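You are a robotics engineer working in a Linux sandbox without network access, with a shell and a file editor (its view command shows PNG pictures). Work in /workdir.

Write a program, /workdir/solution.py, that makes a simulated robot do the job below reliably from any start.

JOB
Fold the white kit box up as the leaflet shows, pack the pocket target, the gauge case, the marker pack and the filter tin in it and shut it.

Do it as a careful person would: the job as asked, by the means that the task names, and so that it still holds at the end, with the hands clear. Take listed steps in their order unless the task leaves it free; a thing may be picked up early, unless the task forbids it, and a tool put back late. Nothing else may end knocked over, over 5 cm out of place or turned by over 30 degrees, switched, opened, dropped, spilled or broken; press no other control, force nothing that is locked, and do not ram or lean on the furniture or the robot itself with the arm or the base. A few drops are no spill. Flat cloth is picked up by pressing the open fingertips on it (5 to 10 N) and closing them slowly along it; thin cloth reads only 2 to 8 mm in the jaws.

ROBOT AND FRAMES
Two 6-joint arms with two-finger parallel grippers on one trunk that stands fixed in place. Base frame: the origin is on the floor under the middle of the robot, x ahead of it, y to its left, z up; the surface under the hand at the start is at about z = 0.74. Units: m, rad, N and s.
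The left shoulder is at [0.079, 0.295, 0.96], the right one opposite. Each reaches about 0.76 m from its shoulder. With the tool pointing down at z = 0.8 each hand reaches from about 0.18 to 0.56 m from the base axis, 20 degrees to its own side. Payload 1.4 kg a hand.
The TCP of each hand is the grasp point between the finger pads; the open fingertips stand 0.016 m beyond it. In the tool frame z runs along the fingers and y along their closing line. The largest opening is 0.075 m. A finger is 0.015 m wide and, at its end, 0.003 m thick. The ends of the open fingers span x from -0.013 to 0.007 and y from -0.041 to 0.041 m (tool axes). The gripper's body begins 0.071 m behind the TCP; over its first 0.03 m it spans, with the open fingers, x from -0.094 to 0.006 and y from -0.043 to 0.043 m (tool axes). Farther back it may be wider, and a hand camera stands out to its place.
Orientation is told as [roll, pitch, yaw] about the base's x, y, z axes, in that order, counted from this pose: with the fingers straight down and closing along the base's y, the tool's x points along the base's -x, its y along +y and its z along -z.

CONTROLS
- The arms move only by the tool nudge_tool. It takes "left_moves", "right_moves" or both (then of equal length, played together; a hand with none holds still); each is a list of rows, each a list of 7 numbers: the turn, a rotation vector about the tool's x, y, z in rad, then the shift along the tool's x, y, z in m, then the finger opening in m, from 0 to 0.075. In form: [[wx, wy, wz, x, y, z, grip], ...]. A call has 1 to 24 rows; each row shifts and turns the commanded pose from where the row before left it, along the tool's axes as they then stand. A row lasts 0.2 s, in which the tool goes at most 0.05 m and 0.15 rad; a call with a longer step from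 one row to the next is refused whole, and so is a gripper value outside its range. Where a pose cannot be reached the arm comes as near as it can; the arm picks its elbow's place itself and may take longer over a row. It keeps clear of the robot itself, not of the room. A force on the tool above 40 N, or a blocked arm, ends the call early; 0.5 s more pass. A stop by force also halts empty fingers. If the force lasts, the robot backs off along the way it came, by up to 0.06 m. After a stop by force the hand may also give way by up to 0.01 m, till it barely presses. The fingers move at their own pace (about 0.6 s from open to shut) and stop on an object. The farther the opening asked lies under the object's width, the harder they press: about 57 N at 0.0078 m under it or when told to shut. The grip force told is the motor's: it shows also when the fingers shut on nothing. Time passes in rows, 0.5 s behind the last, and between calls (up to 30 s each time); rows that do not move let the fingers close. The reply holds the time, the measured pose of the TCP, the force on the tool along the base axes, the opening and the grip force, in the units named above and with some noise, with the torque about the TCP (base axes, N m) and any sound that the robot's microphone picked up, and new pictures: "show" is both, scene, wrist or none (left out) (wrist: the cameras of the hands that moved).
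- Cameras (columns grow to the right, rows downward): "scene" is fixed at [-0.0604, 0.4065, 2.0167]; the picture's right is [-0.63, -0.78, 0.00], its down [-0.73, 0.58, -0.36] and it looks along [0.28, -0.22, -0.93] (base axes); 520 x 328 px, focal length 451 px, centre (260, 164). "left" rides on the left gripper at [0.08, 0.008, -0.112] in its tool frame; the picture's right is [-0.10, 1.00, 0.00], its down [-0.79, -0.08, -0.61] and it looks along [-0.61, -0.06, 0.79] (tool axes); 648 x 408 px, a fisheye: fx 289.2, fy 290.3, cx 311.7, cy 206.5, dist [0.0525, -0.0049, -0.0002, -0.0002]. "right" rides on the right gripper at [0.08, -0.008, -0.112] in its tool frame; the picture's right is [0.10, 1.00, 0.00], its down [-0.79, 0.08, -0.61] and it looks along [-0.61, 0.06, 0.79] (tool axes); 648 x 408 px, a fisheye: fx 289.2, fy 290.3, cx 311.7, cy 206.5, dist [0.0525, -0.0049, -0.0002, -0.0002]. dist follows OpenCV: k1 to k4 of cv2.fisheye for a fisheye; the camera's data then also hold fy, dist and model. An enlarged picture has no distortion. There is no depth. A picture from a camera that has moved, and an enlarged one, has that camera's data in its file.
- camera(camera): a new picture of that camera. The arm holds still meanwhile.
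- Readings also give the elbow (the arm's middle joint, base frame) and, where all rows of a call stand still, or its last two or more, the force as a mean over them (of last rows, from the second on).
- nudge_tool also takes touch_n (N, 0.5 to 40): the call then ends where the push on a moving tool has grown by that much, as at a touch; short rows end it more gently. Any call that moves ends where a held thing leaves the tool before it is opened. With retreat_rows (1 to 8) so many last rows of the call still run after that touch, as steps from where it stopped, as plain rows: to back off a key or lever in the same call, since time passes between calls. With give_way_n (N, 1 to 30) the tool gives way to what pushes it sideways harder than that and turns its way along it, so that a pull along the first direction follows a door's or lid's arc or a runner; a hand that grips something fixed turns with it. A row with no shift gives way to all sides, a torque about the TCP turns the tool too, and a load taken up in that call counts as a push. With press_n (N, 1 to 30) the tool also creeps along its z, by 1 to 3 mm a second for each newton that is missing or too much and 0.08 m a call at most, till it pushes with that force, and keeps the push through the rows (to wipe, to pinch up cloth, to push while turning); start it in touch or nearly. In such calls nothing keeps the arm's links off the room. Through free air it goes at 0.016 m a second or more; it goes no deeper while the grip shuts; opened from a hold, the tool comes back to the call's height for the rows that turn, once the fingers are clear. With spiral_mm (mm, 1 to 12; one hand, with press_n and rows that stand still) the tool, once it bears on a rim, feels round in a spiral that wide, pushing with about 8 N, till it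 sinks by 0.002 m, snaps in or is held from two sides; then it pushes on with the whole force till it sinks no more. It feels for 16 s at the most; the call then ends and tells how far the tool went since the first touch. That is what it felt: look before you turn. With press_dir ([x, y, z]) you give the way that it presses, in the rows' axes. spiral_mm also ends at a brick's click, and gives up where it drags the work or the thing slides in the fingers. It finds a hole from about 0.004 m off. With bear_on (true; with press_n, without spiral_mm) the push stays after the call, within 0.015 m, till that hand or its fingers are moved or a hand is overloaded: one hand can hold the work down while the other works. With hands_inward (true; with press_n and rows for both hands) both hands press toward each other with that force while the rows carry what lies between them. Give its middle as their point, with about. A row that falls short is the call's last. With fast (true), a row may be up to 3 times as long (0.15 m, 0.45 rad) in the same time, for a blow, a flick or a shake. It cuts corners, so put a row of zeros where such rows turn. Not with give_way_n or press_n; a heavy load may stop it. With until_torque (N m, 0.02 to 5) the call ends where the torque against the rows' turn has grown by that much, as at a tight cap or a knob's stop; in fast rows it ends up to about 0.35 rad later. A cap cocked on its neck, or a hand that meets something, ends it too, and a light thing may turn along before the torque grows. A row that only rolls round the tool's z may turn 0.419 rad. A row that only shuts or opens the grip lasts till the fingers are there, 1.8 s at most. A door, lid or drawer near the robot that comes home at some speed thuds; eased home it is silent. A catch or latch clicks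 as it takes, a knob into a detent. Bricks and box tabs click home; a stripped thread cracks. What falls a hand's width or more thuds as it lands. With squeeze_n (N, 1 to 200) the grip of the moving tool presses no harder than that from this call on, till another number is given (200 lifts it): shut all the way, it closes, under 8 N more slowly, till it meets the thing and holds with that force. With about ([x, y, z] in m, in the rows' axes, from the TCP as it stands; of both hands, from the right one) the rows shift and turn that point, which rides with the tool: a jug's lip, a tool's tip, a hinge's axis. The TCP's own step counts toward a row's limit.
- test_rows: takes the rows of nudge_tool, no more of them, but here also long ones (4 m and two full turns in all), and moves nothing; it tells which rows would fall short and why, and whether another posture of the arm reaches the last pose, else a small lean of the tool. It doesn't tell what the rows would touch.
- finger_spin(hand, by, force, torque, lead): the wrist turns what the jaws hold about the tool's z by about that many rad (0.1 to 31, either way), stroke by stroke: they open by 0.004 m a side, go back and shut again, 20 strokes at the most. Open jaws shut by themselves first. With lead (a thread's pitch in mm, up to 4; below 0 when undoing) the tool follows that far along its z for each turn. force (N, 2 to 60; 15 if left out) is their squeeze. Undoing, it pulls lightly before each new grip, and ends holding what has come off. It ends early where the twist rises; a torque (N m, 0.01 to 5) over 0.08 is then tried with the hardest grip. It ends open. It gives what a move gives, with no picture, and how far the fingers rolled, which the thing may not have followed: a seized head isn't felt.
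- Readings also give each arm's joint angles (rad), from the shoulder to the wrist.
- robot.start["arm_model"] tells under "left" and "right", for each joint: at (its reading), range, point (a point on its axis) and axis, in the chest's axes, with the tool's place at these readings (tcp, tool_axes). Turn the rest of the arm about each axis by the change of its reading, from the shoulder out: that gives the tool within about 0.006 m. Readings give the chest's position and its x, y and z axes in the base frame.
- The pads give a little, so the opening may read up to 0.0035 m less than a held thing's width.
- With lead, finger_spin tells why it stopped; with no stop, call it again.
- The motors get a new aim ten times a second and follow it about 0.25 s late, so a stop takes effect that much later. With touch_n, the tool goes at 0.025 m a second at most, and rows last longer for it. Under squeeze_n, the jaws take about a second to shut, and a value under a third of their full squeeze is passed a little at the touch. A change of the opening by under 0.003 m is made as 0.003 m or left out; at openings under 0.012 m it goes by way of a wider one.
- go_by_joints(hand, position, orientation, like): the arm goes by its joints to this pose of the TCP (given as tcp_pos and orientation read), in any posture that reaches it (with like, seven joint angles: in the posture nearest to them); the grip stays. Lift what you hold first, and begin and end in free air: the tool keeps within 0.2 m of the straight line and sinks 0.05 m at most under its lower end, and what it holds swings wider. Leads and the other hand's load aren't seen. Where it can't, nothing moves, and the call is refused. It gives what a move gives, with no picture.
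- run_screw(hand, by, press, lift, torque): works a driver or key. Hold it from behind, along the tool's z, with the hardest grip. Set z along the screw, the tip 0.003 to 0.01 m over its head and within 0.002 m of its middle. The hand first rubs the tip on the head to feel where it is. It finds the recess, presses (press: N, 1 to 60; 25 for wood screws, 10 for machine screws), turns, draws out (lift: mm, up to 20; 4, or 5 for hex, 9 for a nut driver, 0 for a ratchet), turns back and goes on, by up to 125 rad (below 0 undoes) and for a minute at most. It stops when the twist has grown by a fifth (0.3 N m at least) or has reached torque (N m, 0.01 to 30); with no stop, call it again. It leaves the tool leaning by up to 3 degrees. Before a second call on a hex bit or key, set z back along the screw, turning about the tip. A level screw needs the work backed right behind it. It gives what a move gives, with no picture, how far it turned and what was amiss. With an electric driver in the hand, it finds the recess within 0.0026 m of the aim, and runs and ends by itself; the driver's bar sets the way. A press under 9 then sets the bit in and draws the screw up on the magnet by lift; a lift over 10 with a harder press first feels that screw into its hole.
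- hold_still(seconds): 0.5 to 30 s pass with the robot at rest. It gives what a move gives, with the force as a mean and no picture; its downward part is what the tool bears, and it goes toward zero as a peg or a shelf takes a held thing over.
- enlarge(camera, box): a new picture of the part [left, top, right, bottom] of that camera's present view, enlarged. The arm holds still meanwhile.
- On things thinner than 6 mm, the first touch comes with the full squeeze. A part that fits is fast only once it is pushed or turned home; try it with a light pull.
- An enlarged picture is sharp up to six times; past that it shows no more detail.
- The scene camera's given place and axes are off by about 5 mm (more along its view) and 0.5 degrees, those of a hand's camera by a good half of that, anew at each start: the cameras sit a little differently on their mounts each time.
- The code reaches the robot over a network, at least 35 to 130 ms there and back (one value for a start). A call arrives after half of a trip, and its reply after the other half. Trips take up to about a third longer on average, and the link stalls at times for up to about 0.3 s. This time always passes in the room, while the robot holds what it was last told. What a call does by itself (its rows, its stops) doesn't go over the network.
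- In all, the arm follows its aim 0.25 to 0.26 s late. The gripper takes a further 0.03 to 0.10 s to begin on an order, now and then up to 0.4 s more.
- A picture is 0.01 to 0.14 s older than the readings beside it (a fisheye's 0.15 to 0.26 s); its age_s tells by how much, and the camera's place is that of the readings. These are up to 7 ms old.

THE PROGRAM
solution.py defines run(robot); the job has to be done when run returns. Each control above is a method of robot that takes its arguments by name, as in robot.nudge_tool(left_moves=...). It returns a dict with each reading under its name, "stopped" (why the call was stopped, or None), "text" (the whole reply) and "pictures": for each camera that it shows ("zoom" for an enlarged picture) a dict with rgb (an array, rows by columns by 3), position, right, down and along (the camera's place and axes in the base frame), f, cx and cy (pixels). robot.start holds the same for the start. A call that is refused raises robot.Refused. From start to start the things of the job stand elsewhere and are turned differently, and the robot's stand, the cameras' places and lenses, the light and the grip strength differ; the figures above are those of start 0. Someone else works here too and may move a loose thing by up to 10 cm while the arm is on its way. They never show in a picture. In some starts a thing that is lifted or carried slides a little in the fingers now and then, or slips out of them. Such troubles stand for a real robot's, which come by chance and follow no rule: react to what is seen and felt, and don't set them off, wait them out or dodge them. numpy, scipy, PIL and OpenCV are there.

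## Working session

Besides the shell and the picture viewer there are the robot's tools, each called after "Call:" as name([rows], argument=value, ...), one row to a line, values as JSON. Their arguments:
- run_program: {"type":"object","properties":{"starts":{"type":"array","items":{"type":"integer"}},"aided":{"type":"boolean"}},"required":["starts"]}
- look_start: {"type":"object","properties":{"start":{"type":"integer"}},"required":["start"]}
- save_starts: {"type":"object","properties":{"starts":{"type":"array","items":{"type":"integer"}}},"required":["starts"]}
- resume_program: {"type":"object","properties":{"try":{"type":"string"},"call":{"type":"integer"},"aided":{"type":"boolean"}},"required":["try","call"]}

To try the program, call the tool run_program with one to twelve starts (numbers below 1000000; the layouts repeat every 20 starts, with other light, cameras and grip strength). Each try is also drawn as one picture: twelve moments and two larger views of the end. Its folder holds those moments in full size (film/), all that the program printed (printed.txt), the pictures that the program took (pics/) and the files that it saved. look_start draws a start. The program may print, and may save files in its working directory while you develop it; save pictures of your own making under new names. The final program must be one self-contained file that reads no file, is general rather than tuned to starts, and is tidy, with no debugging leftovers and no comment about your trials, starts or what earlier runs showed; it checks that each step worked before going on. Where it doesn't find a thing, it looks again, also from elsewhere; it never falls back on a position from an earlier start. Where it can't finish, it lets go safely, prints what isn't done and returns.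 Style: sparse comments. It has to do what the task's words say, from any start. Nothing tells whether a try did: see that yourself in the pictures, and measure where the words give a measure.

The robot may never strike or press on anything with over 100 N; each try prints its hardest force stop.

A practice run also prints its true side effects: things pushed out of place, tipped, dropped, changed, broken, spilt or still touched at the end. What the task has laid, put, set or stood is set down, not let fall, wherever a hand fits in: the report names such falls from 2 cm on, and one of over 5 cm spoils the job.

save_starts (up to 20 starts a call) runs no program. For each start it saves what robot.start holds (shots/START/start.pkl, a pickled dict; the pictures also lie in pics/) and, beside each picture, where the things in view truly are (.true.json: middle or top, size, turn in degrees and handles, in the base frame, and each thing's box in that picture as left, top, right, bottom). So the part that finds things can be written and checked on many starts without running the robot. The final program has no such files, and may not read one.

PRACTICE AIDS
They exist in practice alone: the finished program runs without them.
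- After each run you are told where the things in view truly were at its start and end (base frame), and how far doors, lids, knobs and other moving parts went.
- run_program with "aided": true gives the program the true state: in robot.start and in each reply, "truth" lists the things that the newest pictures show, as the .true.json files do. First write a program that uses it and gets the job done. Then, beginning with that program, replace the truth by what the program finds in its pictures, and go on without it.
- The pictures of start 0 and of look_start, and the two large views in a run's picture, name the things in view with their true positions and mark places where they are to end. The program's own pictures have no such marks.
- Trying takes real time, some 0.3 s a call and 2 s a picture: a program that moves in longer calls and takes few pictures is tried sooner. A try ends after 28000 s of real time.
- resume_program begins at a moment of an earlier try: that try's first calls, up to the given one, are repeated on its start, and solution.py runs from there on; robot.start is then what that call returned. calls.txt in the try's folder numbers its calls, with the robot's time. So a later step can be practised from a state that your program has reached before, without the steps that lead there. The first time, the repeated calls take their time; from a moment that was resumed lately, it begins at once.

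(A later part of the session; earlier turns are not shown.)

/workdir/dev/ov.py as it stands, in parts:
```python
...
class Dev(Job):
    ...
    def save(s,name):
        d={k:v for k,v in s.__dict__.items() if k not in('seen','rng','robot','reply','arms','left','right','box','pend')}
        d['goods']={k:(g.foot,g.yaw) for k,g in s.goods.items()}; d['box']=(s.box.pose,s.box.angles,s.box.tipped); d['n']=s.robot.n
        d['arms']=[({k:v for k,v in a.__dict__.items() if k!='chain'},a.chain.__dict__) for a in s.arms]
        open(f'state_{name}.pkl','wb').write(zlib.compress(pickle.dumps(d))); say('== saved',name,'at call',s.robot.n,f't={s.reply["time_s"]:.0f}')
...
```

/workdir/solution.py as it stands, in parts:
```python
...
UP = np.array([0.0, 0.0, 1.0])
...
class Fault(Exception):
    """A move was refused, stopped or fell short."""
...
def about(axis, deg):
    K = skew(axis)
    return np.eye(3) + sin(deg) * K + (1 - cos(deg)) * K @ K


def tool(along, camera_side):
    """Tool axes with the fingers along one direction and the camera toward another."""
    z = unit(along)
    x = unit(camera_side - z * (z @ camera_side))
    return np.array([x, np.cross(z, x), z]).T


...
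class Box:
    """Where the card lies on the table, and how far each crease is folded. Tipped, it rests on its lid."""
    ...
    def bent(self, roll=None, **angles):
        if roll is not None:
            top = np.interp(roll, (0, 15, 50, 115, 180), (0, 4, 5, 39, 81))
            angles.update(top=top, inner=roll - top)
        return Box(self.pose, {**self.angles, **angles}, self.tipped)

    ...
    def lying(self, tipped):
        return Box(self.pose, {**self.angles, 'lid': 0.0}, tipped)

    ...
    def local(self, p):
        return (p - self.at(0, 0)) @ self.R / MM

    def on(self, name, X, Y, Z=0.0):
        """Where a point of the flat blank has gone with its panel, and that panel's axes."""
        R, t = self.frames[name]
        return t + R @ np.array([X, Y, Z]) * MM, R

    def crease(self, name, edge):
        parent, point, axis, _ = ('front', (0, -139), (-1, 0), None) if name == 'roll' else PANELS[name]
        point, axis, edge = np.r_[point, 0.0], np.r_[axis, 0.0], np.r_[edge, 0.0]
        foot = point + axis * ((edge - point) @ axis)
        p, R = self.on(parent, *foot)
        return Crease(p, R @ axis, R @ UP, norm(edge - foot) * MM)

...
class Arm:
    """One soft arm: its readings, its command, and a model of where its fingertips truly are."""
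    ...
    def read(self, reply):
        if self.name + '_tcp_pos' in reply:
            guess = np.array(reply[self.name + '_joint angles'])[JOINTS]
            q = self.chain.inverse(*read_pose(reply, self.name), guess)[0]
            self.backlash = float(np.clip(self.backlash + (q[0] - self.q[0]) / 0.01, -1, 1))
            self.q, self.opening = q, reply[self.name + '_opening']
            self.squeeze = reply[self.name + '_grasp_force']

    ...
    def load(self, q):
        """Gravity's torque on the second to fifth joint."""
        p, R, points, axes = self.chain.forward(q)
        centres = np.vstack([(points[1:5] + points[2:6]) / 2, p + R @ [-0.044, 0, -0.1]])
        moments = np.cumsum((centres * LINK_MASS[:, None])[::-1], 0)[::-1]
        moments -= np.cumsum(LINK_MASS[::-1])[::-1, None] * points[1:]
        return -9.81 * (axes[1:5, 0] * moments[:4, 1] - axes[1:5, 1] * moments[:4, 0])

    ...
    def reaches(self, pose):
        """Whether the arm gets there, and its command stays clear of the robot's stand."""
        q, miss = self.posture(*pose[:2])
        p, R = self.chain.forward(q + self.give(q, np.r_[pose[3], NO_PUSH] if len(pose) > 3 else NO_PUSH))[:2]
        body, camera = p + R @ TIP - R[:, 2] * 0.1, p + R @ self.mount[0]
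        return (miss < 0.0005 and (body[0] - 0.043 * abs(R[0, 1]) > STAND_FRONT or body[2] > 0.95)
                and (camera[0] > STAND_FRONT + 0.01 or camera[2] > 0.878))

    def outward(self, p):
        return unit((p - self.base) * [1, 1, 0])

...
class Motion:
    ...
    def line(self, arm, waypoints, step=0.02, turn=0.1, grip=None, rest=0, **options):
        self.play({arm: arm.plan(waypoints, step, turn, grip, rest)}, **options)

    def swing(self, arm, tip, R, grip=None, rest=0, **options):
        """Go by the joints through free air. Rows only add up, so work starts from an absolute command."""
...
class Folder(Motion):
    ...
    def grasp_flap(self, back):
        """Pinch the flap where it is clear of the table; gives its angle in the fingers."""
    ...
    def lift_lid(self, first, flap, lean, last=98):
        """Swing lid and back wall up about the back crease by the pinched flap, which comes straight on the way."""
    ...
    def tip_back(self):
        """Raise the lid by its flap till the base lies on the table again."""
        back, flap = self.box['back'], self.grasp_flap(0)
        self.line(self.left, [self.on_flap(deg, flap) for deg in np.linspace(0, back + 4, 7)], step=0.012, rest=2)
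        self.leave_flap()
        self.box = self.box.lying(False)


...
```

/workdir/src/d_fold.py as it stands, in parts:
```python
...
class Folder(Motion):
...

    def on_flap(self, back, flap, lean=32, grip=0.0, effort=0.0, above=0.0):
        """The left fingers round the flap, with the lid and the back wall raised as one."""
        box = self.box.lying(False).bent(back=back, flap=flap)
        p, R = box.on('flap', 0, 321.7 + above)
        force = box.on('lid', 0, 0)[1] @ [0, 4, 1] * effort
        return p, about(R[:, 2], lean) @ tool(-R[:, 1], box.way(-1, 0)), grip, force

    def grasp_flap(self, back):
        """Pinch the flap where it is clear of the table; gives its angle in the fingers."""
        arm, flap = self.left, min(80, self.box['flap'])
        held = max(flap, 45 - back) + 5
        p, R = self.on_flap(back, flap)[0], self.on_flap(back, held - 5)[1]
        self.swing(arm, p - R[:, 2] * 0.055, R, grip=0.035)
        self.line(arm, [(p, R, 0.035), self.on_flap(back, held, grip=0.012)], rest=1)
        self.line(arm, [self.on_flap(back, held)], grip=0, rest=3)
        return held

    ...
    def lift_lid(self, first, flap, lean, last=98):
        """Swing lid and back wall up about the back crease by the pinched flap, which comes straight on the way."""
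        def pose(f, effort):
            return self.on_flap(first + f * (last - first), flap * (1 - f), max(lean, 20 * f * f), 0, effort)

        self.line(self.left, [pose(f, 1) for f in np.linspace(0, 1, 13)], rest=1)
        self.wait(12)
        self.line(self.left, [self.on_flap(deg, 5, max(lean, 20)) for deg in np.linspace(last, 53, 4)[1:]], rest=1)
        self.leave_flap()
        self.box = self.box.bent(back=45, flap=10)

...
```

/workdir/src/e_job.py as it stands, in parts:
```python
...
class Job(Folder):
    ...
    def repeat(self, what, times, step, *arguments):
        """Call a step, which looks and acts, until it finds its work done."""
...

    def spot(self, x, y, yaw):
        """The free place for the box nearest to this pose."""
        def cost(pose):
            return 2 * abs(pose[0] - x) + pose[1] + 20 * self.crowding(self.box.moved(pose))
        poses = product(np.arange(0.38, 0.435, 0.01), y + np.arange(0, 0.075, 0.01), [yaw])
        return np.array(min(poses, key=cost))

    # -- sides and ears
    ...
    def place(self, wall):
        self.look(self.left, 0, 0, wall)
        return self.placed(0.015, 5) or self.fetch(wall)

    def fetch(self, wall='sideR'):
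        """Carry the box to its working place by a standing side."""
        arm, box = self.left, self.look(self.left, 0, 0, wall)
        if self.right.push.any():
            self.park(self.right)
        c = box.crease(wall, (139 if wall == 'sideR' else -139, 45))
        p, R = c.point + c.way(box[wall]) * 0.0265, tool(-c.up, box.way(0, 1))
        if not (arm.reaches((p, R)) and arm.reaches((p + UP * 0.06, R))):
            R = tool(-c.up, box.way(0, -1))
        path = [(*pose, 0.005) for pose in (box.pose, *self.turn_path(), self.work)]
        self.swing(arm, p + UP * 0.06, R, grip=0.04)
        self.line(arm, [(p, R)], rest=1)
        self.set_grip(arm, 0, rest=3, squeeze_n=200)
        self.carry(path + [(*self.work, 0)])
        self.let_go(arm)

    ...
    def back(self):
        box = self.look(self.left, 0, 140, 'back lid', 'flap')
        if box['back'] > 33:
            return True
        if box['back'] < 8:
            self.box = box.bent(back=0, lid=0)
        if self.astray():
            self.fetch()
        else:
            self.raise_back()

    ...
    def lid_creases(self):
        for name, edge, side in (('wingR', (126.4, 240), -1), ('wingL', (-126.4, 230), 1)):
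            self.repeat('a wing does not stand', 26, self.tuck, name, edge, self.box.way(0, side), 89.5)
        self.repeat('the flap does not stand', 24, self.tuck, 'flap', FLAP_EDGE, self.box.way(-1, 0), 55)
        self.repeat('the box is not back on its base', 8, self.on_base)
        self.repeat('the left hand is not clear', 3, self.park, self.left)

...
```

```bash
cd /workdir; sed -n '/^class Arm/,/    def swing(/p' solution.py; python3 - <<'E'
import glob,os
from PIL import Image,ImageDraw
S=Image.new('RGB',(324*5,204*3))
d=f'runs/136_start332'
p=sorted(glob.glob(d+'/pics/*.png'),key=lambda f:int(os.path.basename(f).split('_')[0]))
p=[f for f in p if int(os.path.basename(f).split('_')[0])>440]
step=max(1,len(p)//15)
for i,f in enumerate(p[::step][:15]):
    im=Image.open(f).convert('RGB').resize((324,204)); ImageDraw.Draw(im).text((3,3),os.path.basename(f),fill='red')
    S.paste(im,((i%5)*324,(i//5)*204))
S.save('/tmp/two.png')
E
```

```text
class Arm:
    """One soft arm: its readings, its command, and a model of where its fingertips truly are."""

    def __init__(self, start, name):
        self.name, self.chain = name, Chain(start, name)
        self.base = self.chain.points[0]
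        self.errors, self.droop = np.zeros(len(ERROR_SPREAD)), 0.0
        self.q, self.backlash = np.array(start[name + '_joint angles'])[JOINTS], 0.0
        self.read(start)
        self.rebase()
        self.command, self.grip, self.adrift = read_pose(start, name), self.opening, False
        (p, R), (eye, axes) = self.command, camera_pose(start['pictures'][name])
        self.mount = R.T @ (eye - p), R.T @ axes

    def read(self, reply):
        if self.name + '_tcp_pos' in reply:
            guess = np.array(reply[self.name + '_joint angles'])[JOINTS]
            q = self.chain.inverse(*read_pose(reply, self.name), guess)[0]
            self.backlash = float(np.clip(self.backlash + (q[0] - self.q[0]) / 0.01, -1, 1))
            self.q, self.opening = q, reply[self.name + '_opening']
            self.squeeze = reply[self.name + '_grasp_force']

    def rebase(self):
        self.goal, self.asked, self.lead, self.push = self.q, self.q, np.zeros(6), NO_PUSH

    def load(self, q):
        """Gravity's torque on the second to fifth joint."""
        p, R, points, axes = self.chain.forward(q)
        centres = np.vstack([(points[1:5] + points[2:6]) / 2, p + R @ [-0.044, 0, -0.1]])
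        moments = np.cumsum((centres * LINK_MASS[:, None])[::-1], 0)[::-1]
        moments -= np.cumsum(LINK_MASS[::-1])[::-1, None] * points[1:]
        return -9.81 * (axes[1:5, 0] * moments[:4, 1] - axes[1:5, 1] * moments[:4, 0])

    def state(self, q=None):
        return (self.q, self.load(self.q), self.backlash) if q is None else (q, self.load(q), 0.0)

    def joint_errors(self, state, errors):
        _, load, backlash = state
        return errors[:6] + np.r_[errors[10] * backlash, errors[6:10] * (load - USUAL_LOAD), 0]

    def true_pose(self, state, errors):
        p, R = self.chain.forward(state[0] + self.joint_errors(state, errors))[:2]
        K = skew([errors[17], errors[18], 0])
        Q = np.eye(3) + K + K @ K / 2
        return self.base + Q @ (p - self.base) + errors[19:22], Q @ R

    def camera(self, state, errors):
        p, R = self.true_pose(state, errors)
        return p + R @ (self.mount[0] + errors[11:14]), R @ matrix(errors[14:17]) @ self.mount[1]

    def tip(self):
        """Where the middle of the fingertips is."""
        p, R = self.true_pose(self.state(), self.errors)
        return p + R @ TIP - UP * self.droop, R

    def aim(self):
        """Where it was last sent."""
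        p, R = self.true_pose(self.state(self.goal), self.errors)
        return p + R @ TIP - UP * self.droop, R

    def solve(self, tip, R, q):
        """Joint readings near q at which the fingertips truly have this pose, and how far that falls short."""
        Q = matrix([-self.errors[17], -self.errors[18], 0])
        p = self.base + Q @ (tip + UP * self.droop - R @ TIP - self.base - self.errors[19:22])
        offset = self.joint_errors(self.state(q), self.errors)
        true, miss = self.chain.inverse(p, Q @ R, q + offset, beyond=0.3)
        q = true - self.joint_errors(self.state(true - offset), self.errors)
        over = np.maximum(0, np.maximum(self.chain.low + 0.03 - q, q - self.chain.high + 0.03)).sum()
        return q, miss + 0.2 * (over + max(0, 0.42 - q[2]))

    def posture(self, tip, R):
        bearing = np.radians(self.bearing(tip))
        roll = np.radians(wrap(np.degrees(np.arctan2(-R[1, 0] - R[0, 1], R[1, 1] - R[0, 0]) - bearing)))
        roll = np.clip(roll if self.name == 'left' else -roll, -2, 2)
        return self.solve(tip, R, np.array([bearing * self.chain.axes[0, 2], 0.6, 1.7, 0.7, 1.57, roll]))

    def bearing(self, p):
        return np.degrees(np.arctan2(p[1] - self.base[1], p[0] - self.base[0]))

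    def reaches(self, pose):
        """Whether the arm gets there, and its command stays clear of the robot's stand."""
        q, miss = self.posture(*pose[:2])
        p, R = self.chain.forward(q + self.give(q, np.r_[pose[3], NO_PUSH] if len(pose) > 3 else NO_PUSH))[:2]
        body, camera = p + R @ TIP - R[:, 2] * 0.1, p + R @ self.mount[0]
        return (miss < 0.0005 and (body[0] - 0.043 * abs(R[0, 1]) > STAND_FRONT or body[2] > 0.95)
                and (camera[0] > STAND_FRONT + 0.01 or camera[2] > 0.878))

    def outward(self, p):
        return unit((p - self.base) * [1, 1, 0])

    def facing(self, p, lean=0.0, spin=0.0, sway=0.0):
        """Tool axes at p, leaning back toward this arm's own stand."""
        return (about(UP, self.bearing(p)) @ about([0, 1, 0], -lean) @ about([1, 0, 0], sway)
                @ about(UP, spin) @ DOWN)

    def upright(self, p, lean=0.0, spin=0.0):
        """The steepest such tool that reaches p with room to spare."""
        spare = p + 0.03 * (self.outward(p) + UP)
        for lean in np.arange(lean, 56, 5.0):
            if self.reaches((spare, self.facing(p, lean, spin))):
                return self.facing(p, lean, spin)
        raise Fault(f'the {self.name} hand cannot reach {np.round(p, 3)}')

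    def plan(self, waypoints, step=0.02, turn=0.1, grip=None, rest=0):
        """Rows (joints, grip, push) along straight lines through waypoints (tip, axes[, grip[, push]])."""
        (p0, R0), g0, F0 = self.aim(), self.grip if grip is None else grip, self.push
        q, rows = self.goal, []
        for p, R, *more in waypoints:
            g, F = more[0] if more else g0, np.r_[more[1], NO_PUSH][:6] if len(more) > 1 else NO_PUSH
            w = rotvec(R @ R0.T)
            n = int(max(norm(p - p0) / step, norm(w) / turn, norm((F - F0)[:3]) / 5) - 1e-6) + 1
            for f in np.arange(1, n + 1) / n:
                q, miss = self.solve(p0 + f * (p - p0), matrix(f * w) @ R0, q)
                if miss > 0.002:
                    raise Fault(f'the {self.name} hand cannot reach {np.round(p, 3)}')
                rows.append((q, g0 + f * (g - g0), F0 + f * (F - F0)))
            p0, R0, g0, F0 = p, R, g, F
        return rows + rows[-1:] * rest

    def friction(self, q):
        """How far each joint trails its command."""
        load = np.abs(self.load(q))
        return np.array([0.0039, 0.0031 + 0.00138 * load[0], 0.0031 + 0.00125 * load[1], 0.0105, 0.009, 0.0075])

    def give(self, q, push):
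        """How far the joints yield to a push of the fingertips."""
        p, R, points, axes = self.chain.forward(q)
        give = (np.cross(axes, p + R @ TIP - points) @ push[:3] + axes @ push[3:6]) / STIFFNESS
        return give * min(1, 0.1 / max(norm(give @ np.cross(axes, p - points)), 1e-9))

    def orders(self, rows):
        """What to ask of the joints so that they keep to the rows despite their friction and give."""
        orders, before, lead = [], self.goal, self.lead
        for q, grip, push in rows:
            lead, before = np.clip(lead + (q - before) / 0.0007, -1, 1), q
            asked = np.clip(q + lead * self.friction(q) + self.give(q, push),
                            self.chain.low + 0.005, self.chain.high - 0.005)
            orders.append((asked, q, lead, push, grip))
        return orders

    def moves(self, orders):
        """The rows of nudge_tool for these orders, and the commanded pose that they end in."""
        (p0, R0), moves = self.command, []
        for asked, *_, grip in orders:
            p, R = self.chain.forward(asked)[:2]
            w, d = rotvec(R0.T @ R), R0.T @ (p - p0)
            k = min(1, 0.148 / max(norm(w), 1e-9), 0.049 / max(norm(d), 1e-9))
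            p0, R0 = p0 + R0 @ d * k, R0 @ matrix(w * k)
            moves.append([float(v) for v in (*w * k, *d * k, np.clip(grip, 0, OPEN))])
        return moves, (p0, R0)


def calibrate(arm, shots, pose, fixed):
    """Fit an arm's errors, and unless fixed the blank's pose, to camera poses seen on the flat blank."""
    def misses(x):
        at = pose if fixed else x[-3:]
        R, origin = about(UP, at[2]), np.r_[at[:2], TABLE]
        out = [x[:-3], (x[-3:] - pose) * fixed]
        for state, eye, axes, weight in shots:
            p, Q = arm.camera(state, x[:-3] * ERROR_SPREAD)
            out.append(weight @ np.r_[R.T @ (p - origin) - eye, rotvec(R.T @ Q @ axes.T)])
        return np.concatenate(out)

    scale = np.r_[np.ones(len(ERROR_SPREAD)), 0.02, 0.02, 3]
    x = least_squares(misses, np.r_[arm.errors / ERROR_SPREAD, pose], x_scale=scale,
                      loss='soft_l1', f_scale=2, max_nfev=15).x
    arm.errors = x[:-3] * ERROR_SPREAD
    return x[-3:]


class Motion:
    """Moves the fingertips along planned lines."""

    def __init__(self, robot):
        self.robot, self.reply, self.heard = robot, robot.start, ''
        self.left, self.right = self.arms = Arm(robot.start, 'left'), Arm(robot.start, 'right')

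    def call(self, control, **arguments):
        try:
            self.reply = getattr(self.robot, control)(**arguments)
        except self.robot.Refused as refusal:
            raise Fault(str(refusal))
        self.heard += str(self.reply.get('heard') or '')
        for arm in self.arms:
            arm.read(self.reply)
        return self.reply

    def play(self, plans, loose=False, show=None, **options):
        """Run planned rows; with loose, go on where the fingers lose their hold."""
        n, i = max(map(len, plans.values())), 0
        orders = {arm: arm.orders(rows + rows[-1:] * (n - len(rows))) for arm, rows in plans.items()}
        while i < n:
            for arm in self.arms:
                if arm not in orders and arm.adrift and arm.push.any():  # a stop drops the other hand's push
                    orders[arm] = [(arm.asked, arm.goal, arm.lead, arm.push, arm.grip)] * n
            sent = {arm: arm.moves(orders[arm][i:i + 24]) for arm in orders}
            pictures = {'show': show} if show and i + 24 >= n else {}
            reply = self.call('nudge_tool', **{arm.name + '_moves': sent[arm][0] for arm in sent},
                              **options, **pictures)
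            trouble = reply['stopped'] or next((t for t in reply['text'].split('\n') if 'out of reach' in t), None)
            for arm in sent:
                arm.command = sent[arm][1]
                arm.asked, arm.goal, arm.lead, arm.push, arm.grip = orders[arm][i:i + 24][-1]
            for arm in self.arms:
                if reply['stopped'] or trouble and arm in plans:
                    arm.command, arm.adrift = read_pose(reply, arm.name), True
                if trouble and arm in plans:
                    arm.rebase()
            if not trouble:
                i += 24
            elif loose and 'left the tool' in trouble:
                row = re.search(r'row (\d+)', trouble)
                i += max(1, int(row[1]) - 1) if row else 24
            else:
                raise Fault(trouble)

    def line(self, arm, waypoints, step=0.02, turn=0.1, grip=None, rest=0, **options):
        self.play({arm: arm.plan(waypoints, step, turn, grip, rest)}, **options)

    def swing(self, arm, tip, R, grip=None, rest=0, **options):
```

View /tmp/two.png

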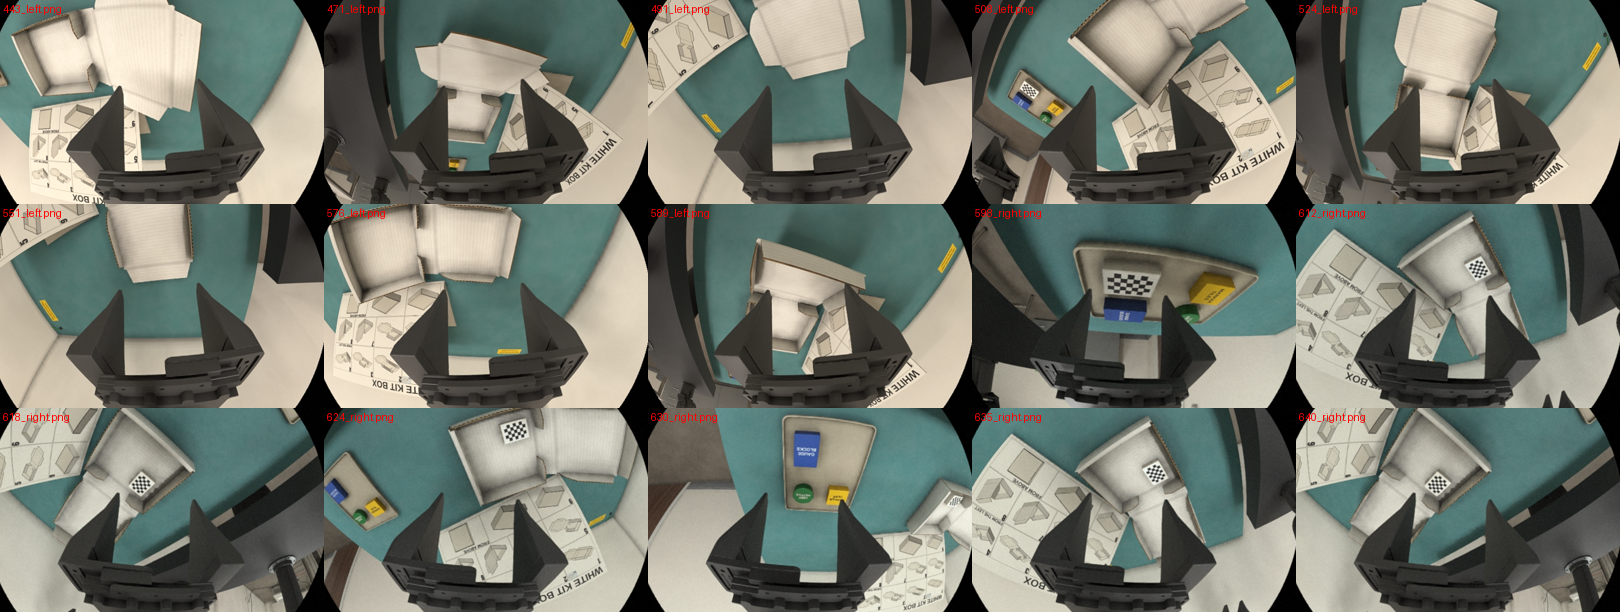

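```bash
cd /workdir; sed -n '/^class Box/,/    def rim/p' solution.py; sed -n '/    def carry(/,/    def crush/p' solution.py | head -60; grep -n "fetch(\|self.place\b\|self.work =" solution.py; sed -n '/^def measure/,/^def /p' solution.py; ls shots | head -30; cat dev/mk2.py | head -40
```

```text
class Box:
    """Where the card lies on the table, and how far each crease is folded. Tipped, it rests on its lid."""

    def __init__(self, pose, angles=(), tipped=False):
        self.pose, self.tipped = np.array(pose, float), tipped
        self.angles = {**dict.fromkeys(NAMES[1:], 0.0), **dict(angles)}
        self.R = about(UP, self.pose[2])
        R = self.R @ about([-1, 0, 0], self.angles['back'] * tipped)
        self.frames = {'base': (R, self.at(0, 86.5, 1.5) - R[:, 1] * 86.5 * MM)}
        for name in NAMES[1:]:
            parent, point, axis, _ = PANELS[name]
            R, t = self.frames[parent]
            Q, o = about([*axis, 0], self.angles[name]), np.r_[point, 0] * MM
            self.frames[name] = (R @ Q, t + R @ (o - Q @ o))

    def __getitem__(self, name):
        """A crease's angle; 'roll' is the wall top and the inner wall together."""
        return self.angles['top'] + self.angles['inner'] if name == 'roll' else self.angles[name]

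    def bent(self, roll=None, **angles):
        if roll is not None:
            top = np.interp(roll, (0, 15, 50, 115, 180), (0, 4, 5, 39, 81))
            angles.update(top=top, inner=roll - top)
        return Box(self.pose, {**self.angles, **angles}, self.tipped)

    def moved(self, pose):
        return Box(pose, self.angles, self.tipped)

    def lying(self, tipped):
        return Box(self.pose, {**self.angles, 'lid': 0.0}, tipped)

    def moved_by(self, crease):
        """Which way each panel turns as this crease is folded."""
        return MOVED_BY[crease] - float(self.tipped and crease == 'back')

    def firm(self, loose):
        return [name for k, name in enumerate(NAMES) if not any(self.moved_by(crease)[k] for crease in loose)]

    def at(self, X, Y, Z=0.0):
        return np.r_[self.pose[:2], TABLE] + self.way(X, Y, Z) * MM

    def way(self, X, Y, Z=0.0):
        return self.R @ np.array([X, Y, Z], float)

    def local(self, p):
        return (p - self.at(0, 0)) @ self.R / MM

    def on(self, name, X, Y, Z=0.0):
        """Where a point of the flat blank has gone with its panel, and that panel's axes."""
        R, t = self.frames[name]
        return t + R @ np.array([X, Y, Z]) * MM, R

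    def crease(self, name, edge):
        parent, point, axis, _ = ('front', (0, -139), (-1, 0), None) if name == 'roll' else PANELS[name]
        point, axis, edge = np.r_[point, 0.0], np.r_[axis, 0.0], np.r_[edge, 0.0]
        foot = point + axis * ((edge - point) @ axis)
        p, R = self.on(parent, *foot)
        return Crease(p, R @ axis, R @ UP, norm(edge - foot) * MM)

    def rim(self):
    def carry(self, path, torque=np.zeros(3)):
        """Take the pinched card through poses (x, y, yaw, lift)."""
        arm, box = self.left, self.box
        p, R = arm.aim()
        p, R, torque = (p - box.at(0, 0)) @ box.R, box.R.T @ R, torque @ box.R
        a, waypoints = np.r_[box.pose, 0.0], []
        for b in np.array(path):
            b[2] = a[2] + wrap(b[2] - a[2])
            for f in np.linspace(0, 1, int(abs(b[2] - a[2]) / 4) + 2)[1:]:
                x, y, yaw, lift = a + f * (b - a)
                Q = about(UP, yaw)
                waypoints.append((np.r_[x, y, TABLE + lift] + Q @ p, Q @ R, 0, wrench(UP * 0, Q @ torque)))
            a = b
        self.line(arm, waypoints, turn=0.11, rest=2)
        p, *more = waypoints[-1]
        self.line(arm, [(p + (p - arm.tip()[0]) * [1, 1, 0], *more)], rest=1)
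        self.line(arm, [(arm.tip()[0] * [1, 1, 0] + p * UP, *more)])
        self.box = box.moved(a[:3])

    def overfold(self, name, edge, side, r, last):
        """Turn the pinched panel over by the wrist."""
        arm, c = self.left, self.box.crease(name, edge)

        def pose(deg, torque=0.3):
            return c.point + c.way(deg) * r, tool(-c.way(deg), side), 0, wrench(-UP * 3, c.axis * torque)

        last = most(lambda deg: arm.reaches(pose(deg + 6)), 90, last)
        self.line(arm, [pose(deg) for deg in np.linspace(90, last, 7)[1:]], step=0.006, rest=3)
        self.line(arm, [pose(deg, 0.3 * (deg - 80) / (last - 80)) for deg in np.linspace(last, 90, 5)[1:]], turn=0.13)
        self.let_go(arm)

    def flatten(self, name, edge, side, r, weight, seconds=0, last=152):
        """Turn the pinched panel over, then roll onto the outer fingertip and press it down."""
        arm, c = self.left, self.box.crease(name, edge)

        def pose(deg, hand, newtons=0.0, torque=0.0, gap=-0.01):
            width = (c.width - r) * sin(deg - hand) + 0.003 * cos(deg - hand)
            finger = -c.way(hand + 90) * width / 2
            force = newtons * (c.way(deg + 90) - c.way(deg) * np.interp(deg, (115, 135, 150), (0.75, 0.6, 0.4)))
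            return (c.point + r * c.way(deg) - HALF * c.way(deg + 90) - finger, tool(-c.way(hand), side),
                    max(0, width + gap), wrench(force, c.axis * torque + np.cross(finger, force)))

        turn = most(lambda deg: arm.reaches(pose(deg + 5, deg + 5)), 100, 138)
        self.line(arm, [pose(90 + f * (turn - 90), 90 + f * (turn - 90), 8 * f, 0.3 * (1 - f))
                        for f in np.linspace(0, 1, 7)[1:]], step=0.007, turn=0.14, rest=1)
        for part in np.split(np.linspace(0, 1, 9)[1:], 2):
            self.line(arm, [pose(turn + (last - turn) * min(1, f * 1.4), turn + (100 - turn) * f ** 1.5,
                                 9 + (weight - 9) * f * f, 0, -0.003 + 0.012 * f) for f in part],
                      step=0.005, rest=2, loose=True)
        if seconds:
            self.wait(seconds)
        self.line(arm, [pose(last - 10, 95, 8, 0, 0.01), pose(120, 95, 3, 0, 0.02), pose(95, 95, 0, 0, 0.03)],
                  step=0.008, loose=True)
        p, R = arm.aim()
        self.line(arm, [(p + UP * 0.04, R)])

    def crush(self, name, edge, side, last):
1225:        self.goods, self.taken_from, self.set_down, self.awkward, self.work = {}, None, None, [], None
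1240:                self.work = self.spot(self.work[0] + (0.02 if self.work[0] < 0.405 else -0.02), *self.work[1:])
1248:            self.work = self.spot(self.work[0] + 0.02, *self.work[1:])
1472:        return self.placed(0.015, 5) or self.fetch(wall)
1474:    def fetch(self, wall='sideR'):
1507:            self.fetch(other)
1521:        self.work = self.spot(0.39, 0.32, 180)
1526:            self.repeat('the box does not stay in place', 4, self.place, name)
1534:            self.fetch()
1553:            self.fetch()
1583:        self.work = self.spot(0.39, 0.07, 0)
1584:        self.repeat('the box is not turned round', 4, self.place, 'sideR')
1604:            self.fetch()
1618:            self.fetch()
1638:        return self.placed(0.015, 5) or self.fetch()
1762:            self.fetch()
1864:            self.fetch()
def measure(views, box, groups, reach, turn):
    """Fit the box to the views, knowing nothing of the creases in these groups."""
    views, groups = list(map(copy, views)), [group.split() for group in groups]
    loose = [name.replace('roll', 'top') for group in groups for name in group]
    box = Fit(views, locate(views, box, loose, reach, turn), (14, 8, 4), 0.01, {}, WOBBLE, box.firm(loose)).box
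    creases = {name: 2 for name in NAMES[1:] if abs(box[name]) > 3}
    for group in groups:
        known = box.firm(loose)
        for name in group:
            creases[name.replace('roll', 'inner')] = 8
            loose.remove(name.replace('roll', 'top'))
        box = scan(views, box, group, [name for name in box.firm(loose) if name not in known])
    creases.pop('top', None)
    return Fit(views, box, (6, 4, 3, 2), 0.003, creases, WOBBLE)


# name: (length, width and height, its place in the box); a lane stays free for a finger to hold the base down
GOODS = {'pocket target': ((58, 44, 16), (-42, 38)), 'gauge case': ((62, 42, 20), (40, 38)),
         'marker pack': ((44, 44, 18), (-47, -26)), 'filter tin': ((45, 45, 19), (48, -26))}


class Good:
    """One of the goods, lying flat with the middle of its underside at `foot`."""

    def __init__(self, name, foot, yaw):
        self.name, self.foot, self.yaw, self.R = name, foot, yaw, about(UP, yaw)
        self.size = np.array(GOODS[name][0]) * MM
        ring = np.c_[cos(np.arange(0, 360, 5)), sin(np.arange(0, 360, 5)), np.zeros(72)]
        if name != 'filter tin':
            ring /= np.abs(ring).max(1)[:, None]
        self.outline = foot + (ring * self.size / 2) @ self.R.T

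    def gap(self, points):
        distance = np.linalg.norm(points[:, None, :2] - self.outline[:, :2], axis=-1).min(1)
        return np.where(inside(self.outline[:, :2], points), -distance, distance).min()

    def stencil(self, eye, n):
        """How it should look from the eye on a 1 mm grid at the height of its top: 1 on its colour, -1 beside it."""
        top = self.foot + UP * self.size[2]
        if self.name == 'pocket target':
            xy = (lattice(n) @ self.R)[..., :2] / CHECKER
            black = (np.abs(xy) < (3.5, 2.5)).all(-1) & (np.round(xy).sum(-1) % 2 == 0)
            return (2 * black - 1) * (np.abs(xy) < (4, 3)).all(-1)
        seen = eye + (self.outline - eye) * (eye[2] - top[2]) / (eye[2] - self.foot[2])
        cells = (np.r_[self.outline, seen] - top)[:, 1::-1] / MM + n
        shape = cv2.fillConvexPoly(np.zeros((2 * n + 1,) * 2, 'u1'), cv2.convexHull((cells * 16).astype('i4')),
                                   1, shift=4) > 0
        return 2 * shape - widen(shape, 13).astype(int)


def find_good(view, name):
0
1
10
11
12
13
14
15
16
17
18
19
2
3
4
5
6
7
8
9
# mk2.py [final] [truth=1] [upto=step] [from=run:step] [exp=file]
import sys,glob,base64,re
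A=dict((a.split('=')+[1])[:2] for a in sys.argv[1:]); src='\n\n'.join(open(f).read() for f in sorted(glob.glob('/workdir/src/*.py')))
if 'final' not in A:
    if 'from' in A:
        run,step=A.pop('from').split(':'); d=glob.glob(f'/workdir/runs/{run}*')[0]; A['after']=step
        A['state']=base64.b64encode(open(f'{d}/state_{step}.pkl','rb').read()).decode()
        print(d.split('/')[-1],re.findall(f'== saved {step} at call (\\d+)',open(d+'/say.txt').read()))
    src+=open('/workdir/dev/ov.py').read()+(open(f'/workdir/dev/{A["exp"]}.py').read() if 'exp' in A else '')+f'\nCFG={A!r}\n'
open('/workdir/solution.py','w').write(src); compile(src,'s','exec')
```

```bash
cd /workdir; cp -r src src_v3; python3 - <<'E'
import re
def sub(f,a,b):
    s=open(f).read(); assert s.count(a)==1,(a,s.count(a)); open(f,'w').write(s.replace(a,b))
d,e='src/d_fold.py','src/e_job.py'
sub(d,'''    def on_flap(self, back, flap, lean=32, grip=0.0, effort=0.0, above=0.0):
        """The left fingers round the flap, with the lid and the back wall raised as one."""
        box = self.box.lying(False).bent(back=back, flap=flap)
        p, R = box.on('flap', 0, 321.7 + above)
''','''    def on_flap(self, back, flap, lean=32, grip=0.0, effort=0.0, lid=0.0):
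        """The left fingers round the flap of the raised lid."""
        box = self.box.lying(False).bent(back=back, lid=lid, flap=flap)
        p, R = box.on('flap', 0, 321.7)
''')
sub(d,'''        arm, flap = self.left, min(80, self.box['flap'])
        held = max(flap, 45 - back) + 5
        p, R = self.on_flap(back, flap)[0], self.on_flap(back, held - 5)[1]
        self.swing(arm, p - R[:, 2] * 0.055, R, grip=0.035)
        self.line(arm, [(p, R, 0.035), self.on_flap(back, held, grip=0.012)], rest=1)
        self.line(arm, [self.on_flap(back, held)], grip=0, rest=3)
''','''        arm, flap, lid = self.left, min(80, self.box['flap']), self.box['lid']
        held = max(flap, 45 - back - lid) + 5
        p, R = self.on_flap(back, flap, lid=lid)[0], self.on_flap(back, held - 5, lid=lid)[1]
        self.swing(arm, p - R[:, 2] * 0.055, R, grip=0.035)
        self.line(arm, [(p, R, 0.035), self.on_flap(back, held, grip=0.012, lid=lid)], rest=1)
        self.line(arm, [self.on_flap(back, held, lid=lid)], grip=0, rest=3)
''')
sub(d,'''        """Swing lid and back wall up about the back crease by the pinched flap, which comes straight on the way."""
        def pose(f, effort):
            return self.on_flap(first + f * (last - first), flap * (1 - f), max(lean, 20 * f * f), 0, effort)

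        self.line(self.left, [pose(f, 1) for f in np.linspace(0, 1, 13)], rest=1)
''','''        """Swing lid and back wall up by the pinched flap; flap and lid come straight on the way."""
        def pose(f):
            lid = self.box['lid'] * max(0, 1 - 3 * f)
            return self.on_flap(first + f * (last - first), flap * (1 - f), max(lean, 20 * f * f), 0, 1, lid)

        self.line(self.left, [pose(f) for f in np.linspace(0, 1, 13)], rest=1)
''')
sub(d,"self.box = self.box.bent(back=45, flap=10)","self.box = self.box.bent(back=45, lid=0, flap=10)")
sub(e,"self.work = self.spot(self.work[0] + (0.02 if self.work[0] < 0.405 else -0.02), *self.work[1:])","self.shift_work(0.02 if self.work[0] < 0.405 else -0.02)")
sub(e,"self.work = self.spot(self.work[0] + 0.02, *self.work[1:])","self.shift_work(0.02)")
sub(e,'''    def spot(self, x, y, yaw):
        """The free place for the box nearest to this pose."""
''','''    def work_near(self, x, y, yaw):
        """Take the free place nearest to this pose as the box's working place."""
''')
sub(e,'''        return np.array(min(poses, key=cost))
''','''        self.work, self.station = np.array(min(poses, key=cost)), (y, yaw)

    def shift_work(self, ahead):
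        self.work_near(self.work[0] + ahead, *self.station)
''')
sub(e,"self.work = self.spot(0.39, 0.32, 180)","self.work_near(0.39, 0.32, 180)")
sub(e,"self.work = self.spot(0.39, 0.07, 0)","self.work_near(0.39, 0.07, 0)")
sub(e,"self.goods, self.taken_from, self.set_down, self.awkward, self.work = {}, None, None, [], None\n","self.goods, self.taken_from, self.set_down, self.awkward = {}, None, None, []\n        self.work, self.station = None, None\n")
sub(e,"""        self.repeat('the box is not back on its base', 8, self.on_base)
""","""        self.shift_work(0)  # with its wings in, the box needs less room
        self.repeat('the box is not back on its base', 8, self.on_base)
""")
E
grep -n "spot(\|above=" src/*.py; cd dev; python3 mk2.py final; cd ..; cat > /tmp/t.py <<'E'
import pickle,sys,numpy as np
sys.path.insert(0,'/workdir')
from solution import *
st=pickle.load(open('/workdir/shots/15/start.pkl','rb'))
arm=Arm(st,'left')
for pose in ((0.371,-0.018,-2),(0.39,0.07,0),(0.39,0.02,0),(0.39,-0.03,0),(0.45,0.0,0),(0.48,0.07,0),(0.31,0.05,0),(0.39,0.16,0),(0.39,0.0,25),(0.39,0.0,-25)):
  for tipped in (False,True):
    box=Box(pose,dict(sideR=90,sideL=90,back=37),tipped); out=[]
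    for wall in ('sideR','sideL'):
        c=box.crease(wall,(139 if wall=='sideR' else -139,45)); p=c.point+c.way(90)*0.0265
        for way in (1,-1):
            s=''
            for lean in (0,10,20,30):
                R=about(box.way(1,0),-lean)@tool(-c.up,box.way(0,way))
                s+='x.'[not(arm.reaches((p,R)) and arm.reaches((p+UP*.06,R)))]
            out.append(f'{wall}{way:+d}:{s}')
    print(pose,tipped,*out, np.round(R[:,2],2))
E
python3 /tmp/t.py; sed -n '/^def tool/,/^def /p' solution.py; sed -n '/    def side(self/,/    def front_wall/p' solution.py
```

```text
src/d_fold.py:29:        def pose(deg, gap=0.0, down=0.0, inward=0.0, above=0.0):
src/d_fold.py:46:        self.swing(arm, *pose(first, above=0.07)[:2], grip=pose(first, 0.006)[2])
src/d_fold.py:47:        self.line(arm, [pose(first, 0.006, above=0.004)], rest=1, squeeze_n=19)
src/d_fold.py:66:        def pose(deg, hand, gap, down=3.0, out=0.0, above=0.0):
src/d_fold.py:161:        def pose(deg, down, above=0.0, share=1.0):
src/d_fold.py:191:        def pose(deg, leaning, grip=0.0, torque=0.0, above=0.001):
src/d_fold.py:198:            if arm.reaches(pose(first, wall, above=0.06)) and arm.reaches(pose(first, wall)):
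src/d_fold.py:201:        self.swing(arm, *pose(first, wall, above=0.06)[:2], grip=grip)
src/d_fold.py:202:        self.line(arm, [pose(first, wall, grip, above=0)], rest=1)
src/d_fold.py:204:        self.line(arm, [pose(first, wall, 0.025, above=0), pose(held + 10, wall, 0.02, above=0),
src/d_fold.py:205:                        pose(held + 3, (wall + stand) / 2, 0.008, above=0), pose(held, stand)],
src/d_fold.py:324:        def pose(deg, above=0.0, down=0.0):
src/e_job.py:231:                                                    pose(first, above=0.07))))
(0.371, -0.018, -2) False sideR+1:xxxx sideR-1:.xxx sideL+1:xxxx sideL-1:.... [-0.02 -0.5  -0.87]
(0.371, -0.018, -2) True sideR+1:xxxx sideR-1:xxxx sideL+1:xxxx sideL-1:.xx. [-0.03 -0.92 -0.39]
(0.39, 0.07, 0) False sideR+1:xxxx sideR-1:xxxx sideL+1:xxxx sideL-1:.xxx [ 0.   -0.5  -0.87]
(0.39, 0.07, 0) True sideR+1:xxxx sideR-1:xxxx sideL+1:xxxx sideL-1:xxxx [ 0.   -0.92 -0.39]
(0.39, 0.02, 0) False sideR+1:xxxx sideR-1:xxxx sideL+1:xxxx sideL-1:.... [ 0.   -0.5  -0.87]
(0.39, 0.02, 0) True sideR+1:xxxx sideR-1:xxxx sideL+1:xxxx sideL-1:xxxx [ 0.   -0.92 -0.39]
(0.39, -0.03, 0) False sideR+1:.xxx sideR-1:..xx sideL+1:xxxx sideL-1:.... [ 0.   -0.5  -0.87]
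(0.39, -0.03, 0) True sideR+1:xxxx sideR-1:xxxx sideL+1:xxxx sideL-1:.... [ 0.   -0.92 -0.39]
(0.45, 0.0, 0) False sideR+1:...x sideR-1:.xxx sideL+1:xxxx sideL-1:...x [ 0.   -0.5  -0.87]
(0.45, 0.0, 0) True sideR+1:xxxx sideR-1:xxxx sideL+1:xxxx sideL-1:xxxx [ 0.   -0.92 -0.39]
(0.48, 0.07, 0) False sideR+1:...x sideR-1:.xxx sideL+1:xxxx sideL-1:xxxx [ 0.   -0.5  -0.87]
(0.48, 0.07, 0) True sideR+1:xxxx sideR-1:xxxx sideL+1:xxxx sideL-1:xxxx [ 0.   -0.92 -0.39]
(0.31, 0.05, 0) False sideR+1:xxxx sideR-1:xxxx sideL+1:.... sideL-1:.... [ 0.   -0.5  -0.87]
(0.31, 0.05, 0) True sideR+1:xxxx sideR-1:xxxx sideL+1:.... sideL-1:.... [ 0.   -0.92 -0.39]
(0.39, 0.16, 0) False sideR+1:xxxx sideR-1:xxxx sideL+1:xxxx sideL-1:xxxx [ 0.   -0.5  -0.87]
(0.39, 0.16, 0) True sideR+1:xxxx sideR-1:xxxx sideL+1:xxx. sideL-1:xxxx [ 0.   -0.92 -0.39]
(0.39, 0.0, 25) False sideR+1:xxxx sideR-1:.... sideL+1:xxxx sideL-1:.... [ 0.21 -0.45 -0.87]
(0.39, 0.0, 25) True sideR+1:xxxx sideR-1:.... sideL+1:xxxx sideL-1:.... [ 0.39 -0.83 -0.39]
(0.39, 0.0, -25) False sideR+1:..xx sideR-1:xxxx sideL+1:xxxx sideL-1:xxxx [-0.21 -0.45 -0.87]
(0.39, 0.0, -25) True sideR+1:.... sideR-1:.... sideL+1:xxx. sideL-1:xxxx [-0.39 -0.83 -0.39]
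def tool(along, camera_side):
    """Tool axes with the fingers along one direction and the camera toward another."""
    z = unit(along)
    x = unit(camera_side - z * (z @ camera_side))
    return np.array([x, np.cross(z, x), z]).T


def most(works, low, high):
    def side(self, name):
        box = self.look(self.left, 0, 0, name, 'fear' + name[-1], 'bear' + name[-1])
        placed = self.placed(0.06, 12)
        if box[name] > 85:
            return True
        edge, side, _ = self.grip_on(name)
        other = 'sideL' if name == 'sideR' else 'sideR'
        if box[other] > 70 > box[name] and (edge is None or self.astray()):
            self.fetch(other)
            return False
        if edge is None:
            raise Unfinished('a side is out of reach')
        if box[name] > 72 and placed:
            self.crush(name, edge, NEAR, 156)
        elif r := self.pinch(name, edge, side):
            if not self.placed(0.015, 5):
                self.carry([(*self.work, 0)], self.left.push[3:] * 0.7)
                side = self.box.R @ box.R.T @ side
            self.flatten(name, edge, side, r, 20, 8)

    def sides(self):
        self.repeat('the flat box is out of reach', 4, self.bring_near)
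        self.work_near(0.39, 0.32, 180)
        ease = {name: self.grip_on(name)[2] - 60 * abs(norm((self.box.at(X, 0) - self.left.base)[:2]) - 0.39)
                for name, X in (('sideL', -139), ('sideR', 139))}
        for name in sorted(ease, key=ease.get, reverse=True):
            self.repeat('a side does not stand', 28, self.side, name)
            self.repeat('the box does not stay in place', 4, self.place, name)

    def ear(self, name):
        self.hold_flap()
        angle = self.look(self.left, 0, -40 if name[0] == 'f' else 20, 'side' + name[-1], name)[name]
        if 83 < angle < 100:
            return True
        if self.astray():
            self.fetch()
        else:
            self.swing_ear(name, *((68, 1) if angle > 90 else (155, 8) if angle < 60 else (162, 8)))

    def ears(self):
        for name in ('fearL', 'fearR', 'bearR', 'bearL'):
            self.repeat('an ear does not stay in', 10, self.ear, name)

    # -- the front wall

    def front(self):
        self.hold_flap()
        box, edge = self.look(self.left, 0, -80, 'front roll'), (15, -187.1)
        if box['front'] > 80 and (self.heard.count('click') > 1 or self.seatings > 2):
            self.box = box.bent(front=90, roll=180)
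            return True
        if box['front'] < 70:
            self.heard, self.seatings = '', 0
        if self.astray():
            self.fetch()
        elif box['front'] > 30:
            self.roll_in()
            self.seat_tabs()
            self.seatings += 1
        elif r := self.pinch('roll', edge, box.way(1, 0)):
            self.raise_front(edge[0], r)

    def front_wall(self):
```

```bash
cd /workdir; python3 - <<'E'
def sub(f,a,b):
    s=open(f).read(); assert s.count(a)==1,(a,s.count(a)); open(f,'w').write(s.replace(a,b))
e='src/e_job.py'
sub(e,'''        c = box.crease(wall, (139 if wall == 'sideR' else -139, 45))
        p, R = c.point + c.way(box[wall]) * 0.0265, tool(-c.up, box.way(0, 1))
        if not (arm.reaches((p, R)) and arm.reaches((p + UP * 0.06, R))):
            R = tool(-c.up, box.way(0, -1))
''','''        p, R = self.side_grip(wall)
''')
sub(e,'''    def fetch(self, wall='sideR'):
''','''    def side_grip(self, wall):
        """Fingers astride this side, or astride the other where this one is too far off."""
        arm, box, other = self.left, self.box, 'sideL' if wall == 'sideR' else 'sideR'
        names = [wall, other] if box[other] > 80 else [wall]
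        for spare, name, way in product((0.02 * bool(self.setbacks), 0), names, (1, -1)):
            c = box.crease(name, (139 if name == 'sideR' else -139, 45))
            p, R = c.point + c.way(box[name]) * 0.0265, tool(-c.up, box.way(0, way))
            if all(arm.reaches((p + off, R)) for off in (0, UP * 0.06, UP * 0.06 + arm.outward(p) * spare)):
                return p, R
        raise Fault('the box is too far off')

    def fetch(self, wall='sideR'):
''')
E
cd dev; python3 mk2.py final; cd ..; cat > /tmp/t.py <<'E'
import pickle,sys,numpy as np
sys.path.insert(0,'/workdir')
from solution import *
class Rob:
    Refused=KeyError
    start=pickle.load(open('/workdir/shots/15/start.pkl','rb'))
class J(Job):
    def call(s,*a,**k): pass
    def look(s,*a): return s.box
    def play(s,plans,**k):
        for arm,rows in plans.items():
            arm.goal=arm.q=rows[-1][0]; arm.grip=rows[-1][1]; arm.push=rows[-1][2]
    def room_at(s,p): return np.ones(len(p))
j=J(Rob); j.table_edge=0.25
j.work_near(0.39,0.07,0); j.shift_work(0.02); j.shift_work(0); print(j.work); j.work_near(0.39,0.07,0)
for sb in (0,1):
  for pose,t in (((0.371,-0.018,-2),0),((0.39,-0.03,0),0),((0.39,-0.03,0),1),((0.48,0.07,0),0),((0.31,0.05,0),0),((0.39,0.16,0),0),((0.39,0.32,180),0),((0.41,0.33,180),0),((0.39,0.05,0),0)):
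    j.setbacks=sb; j.box=Box(pose,dict(sideR=90,sideL=90,back=37*(pose[2]<90)),bool(t))
    try:
        p,R=j.side_grip('sideR'); X=j.box.local(p)[0]; w=R[:,0]@j.box.way(0,1); j.fetch(); print(sb,pose,t,round(X),round(w),'ok')
    except Fault as f: print(sb,pose,t,'FAULT',f)
for pose in ((0.39,0.07,0),(0.41,0.08,-3),(0.397,0.061,-3)):
  for back,lid,flap in ((19,21,13),(25,10,10),(30,-2,10),(10,30,20),(37,0,15)):
    j.box=Box(pose,dict(sideR=90,sideL=90,back=back,lid=lid,flap=flap))
    try: j.lift_lid(back,j.grasp_flap(back),32); print('.',end='')
    except Fault as f: print(pose,back,lid,'FAULT',f)
j.box=Box((0.39,0.07,0),dict(sideR=90,sideL=90)); j.swing(j.left,*j.on_flap(0,65,0)[:2]); j.lift_lid(0,65,0)
j.box=Box((0.39,0.07,0),dict(sideR=90,sideL=90,back=37,flap=65),True); j.tip_back(); print('done')
E
python3 /tmp/t.py; awk 'length>120' solution.py | wc -l; grep -n "\.spot\b" solution.py; cp solution.py dev/final_v4.py
```

```text
[0.41 0.07 0.  ]
0 (0.371, -0.018, -2) 0 92 1 ok
0 (0.39, -0.03, 0) 0 -92 1 ok
0 (0.39, -0.03, 0) 1 92 1 ok
0 (0.48, 0.07, 0) 0 -92 1 ok
0 (0.31, 0.05, 0) 0 91 1 ok
0 (0.39, 0.16, 0) 0 92 1 ok
0 (0.39, 0.32, 180) 0 92 1 ok
0 (0.41, 0.33, 180) 0 91 1 ok
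0 (0.39, 0.05, 0) 0 92 1 ok
1 (0.371, -0.018, -2) 0 -92 1 ok
1 (0.39, -0.03, 0) 0 -92 1 ok
1 (0.39, -0.03, 0) 1 92 1 ok
1 (0.48, 0.07, 0) 0 -92 1 ok
1 (0.31, 0.05, 0) 0 91 1 ok
1 (0.39, 0.16, 0) 0 92 1 ok
1 (0.39, 0.32, 180) 0 92 1 ok
1 (0.41, 0.33, 180) 0 91 1 ok
1 (0.39, 0.05, 0) 0 92 1 ok
...............done
0
```

```bash
cd /workdir; python3 - <<'E'
f='src/e_job.py'; s=open(f).read(); a="        if box['back'] < 8:\n"; assert s.count(a)==1
open(f,'w').write(s.replace(a,"        if box['back'] < 8 and box['back'] + box['lid'] < 12:\n"))
E
cd dev; python3 mk2.py final; cd ..; python3 /tmp/t.py | tail -1; cp solution.py dev/final_v4.py; diff dev/final_v3.py solution.py | wc -l
```

```text
...............done
100
```

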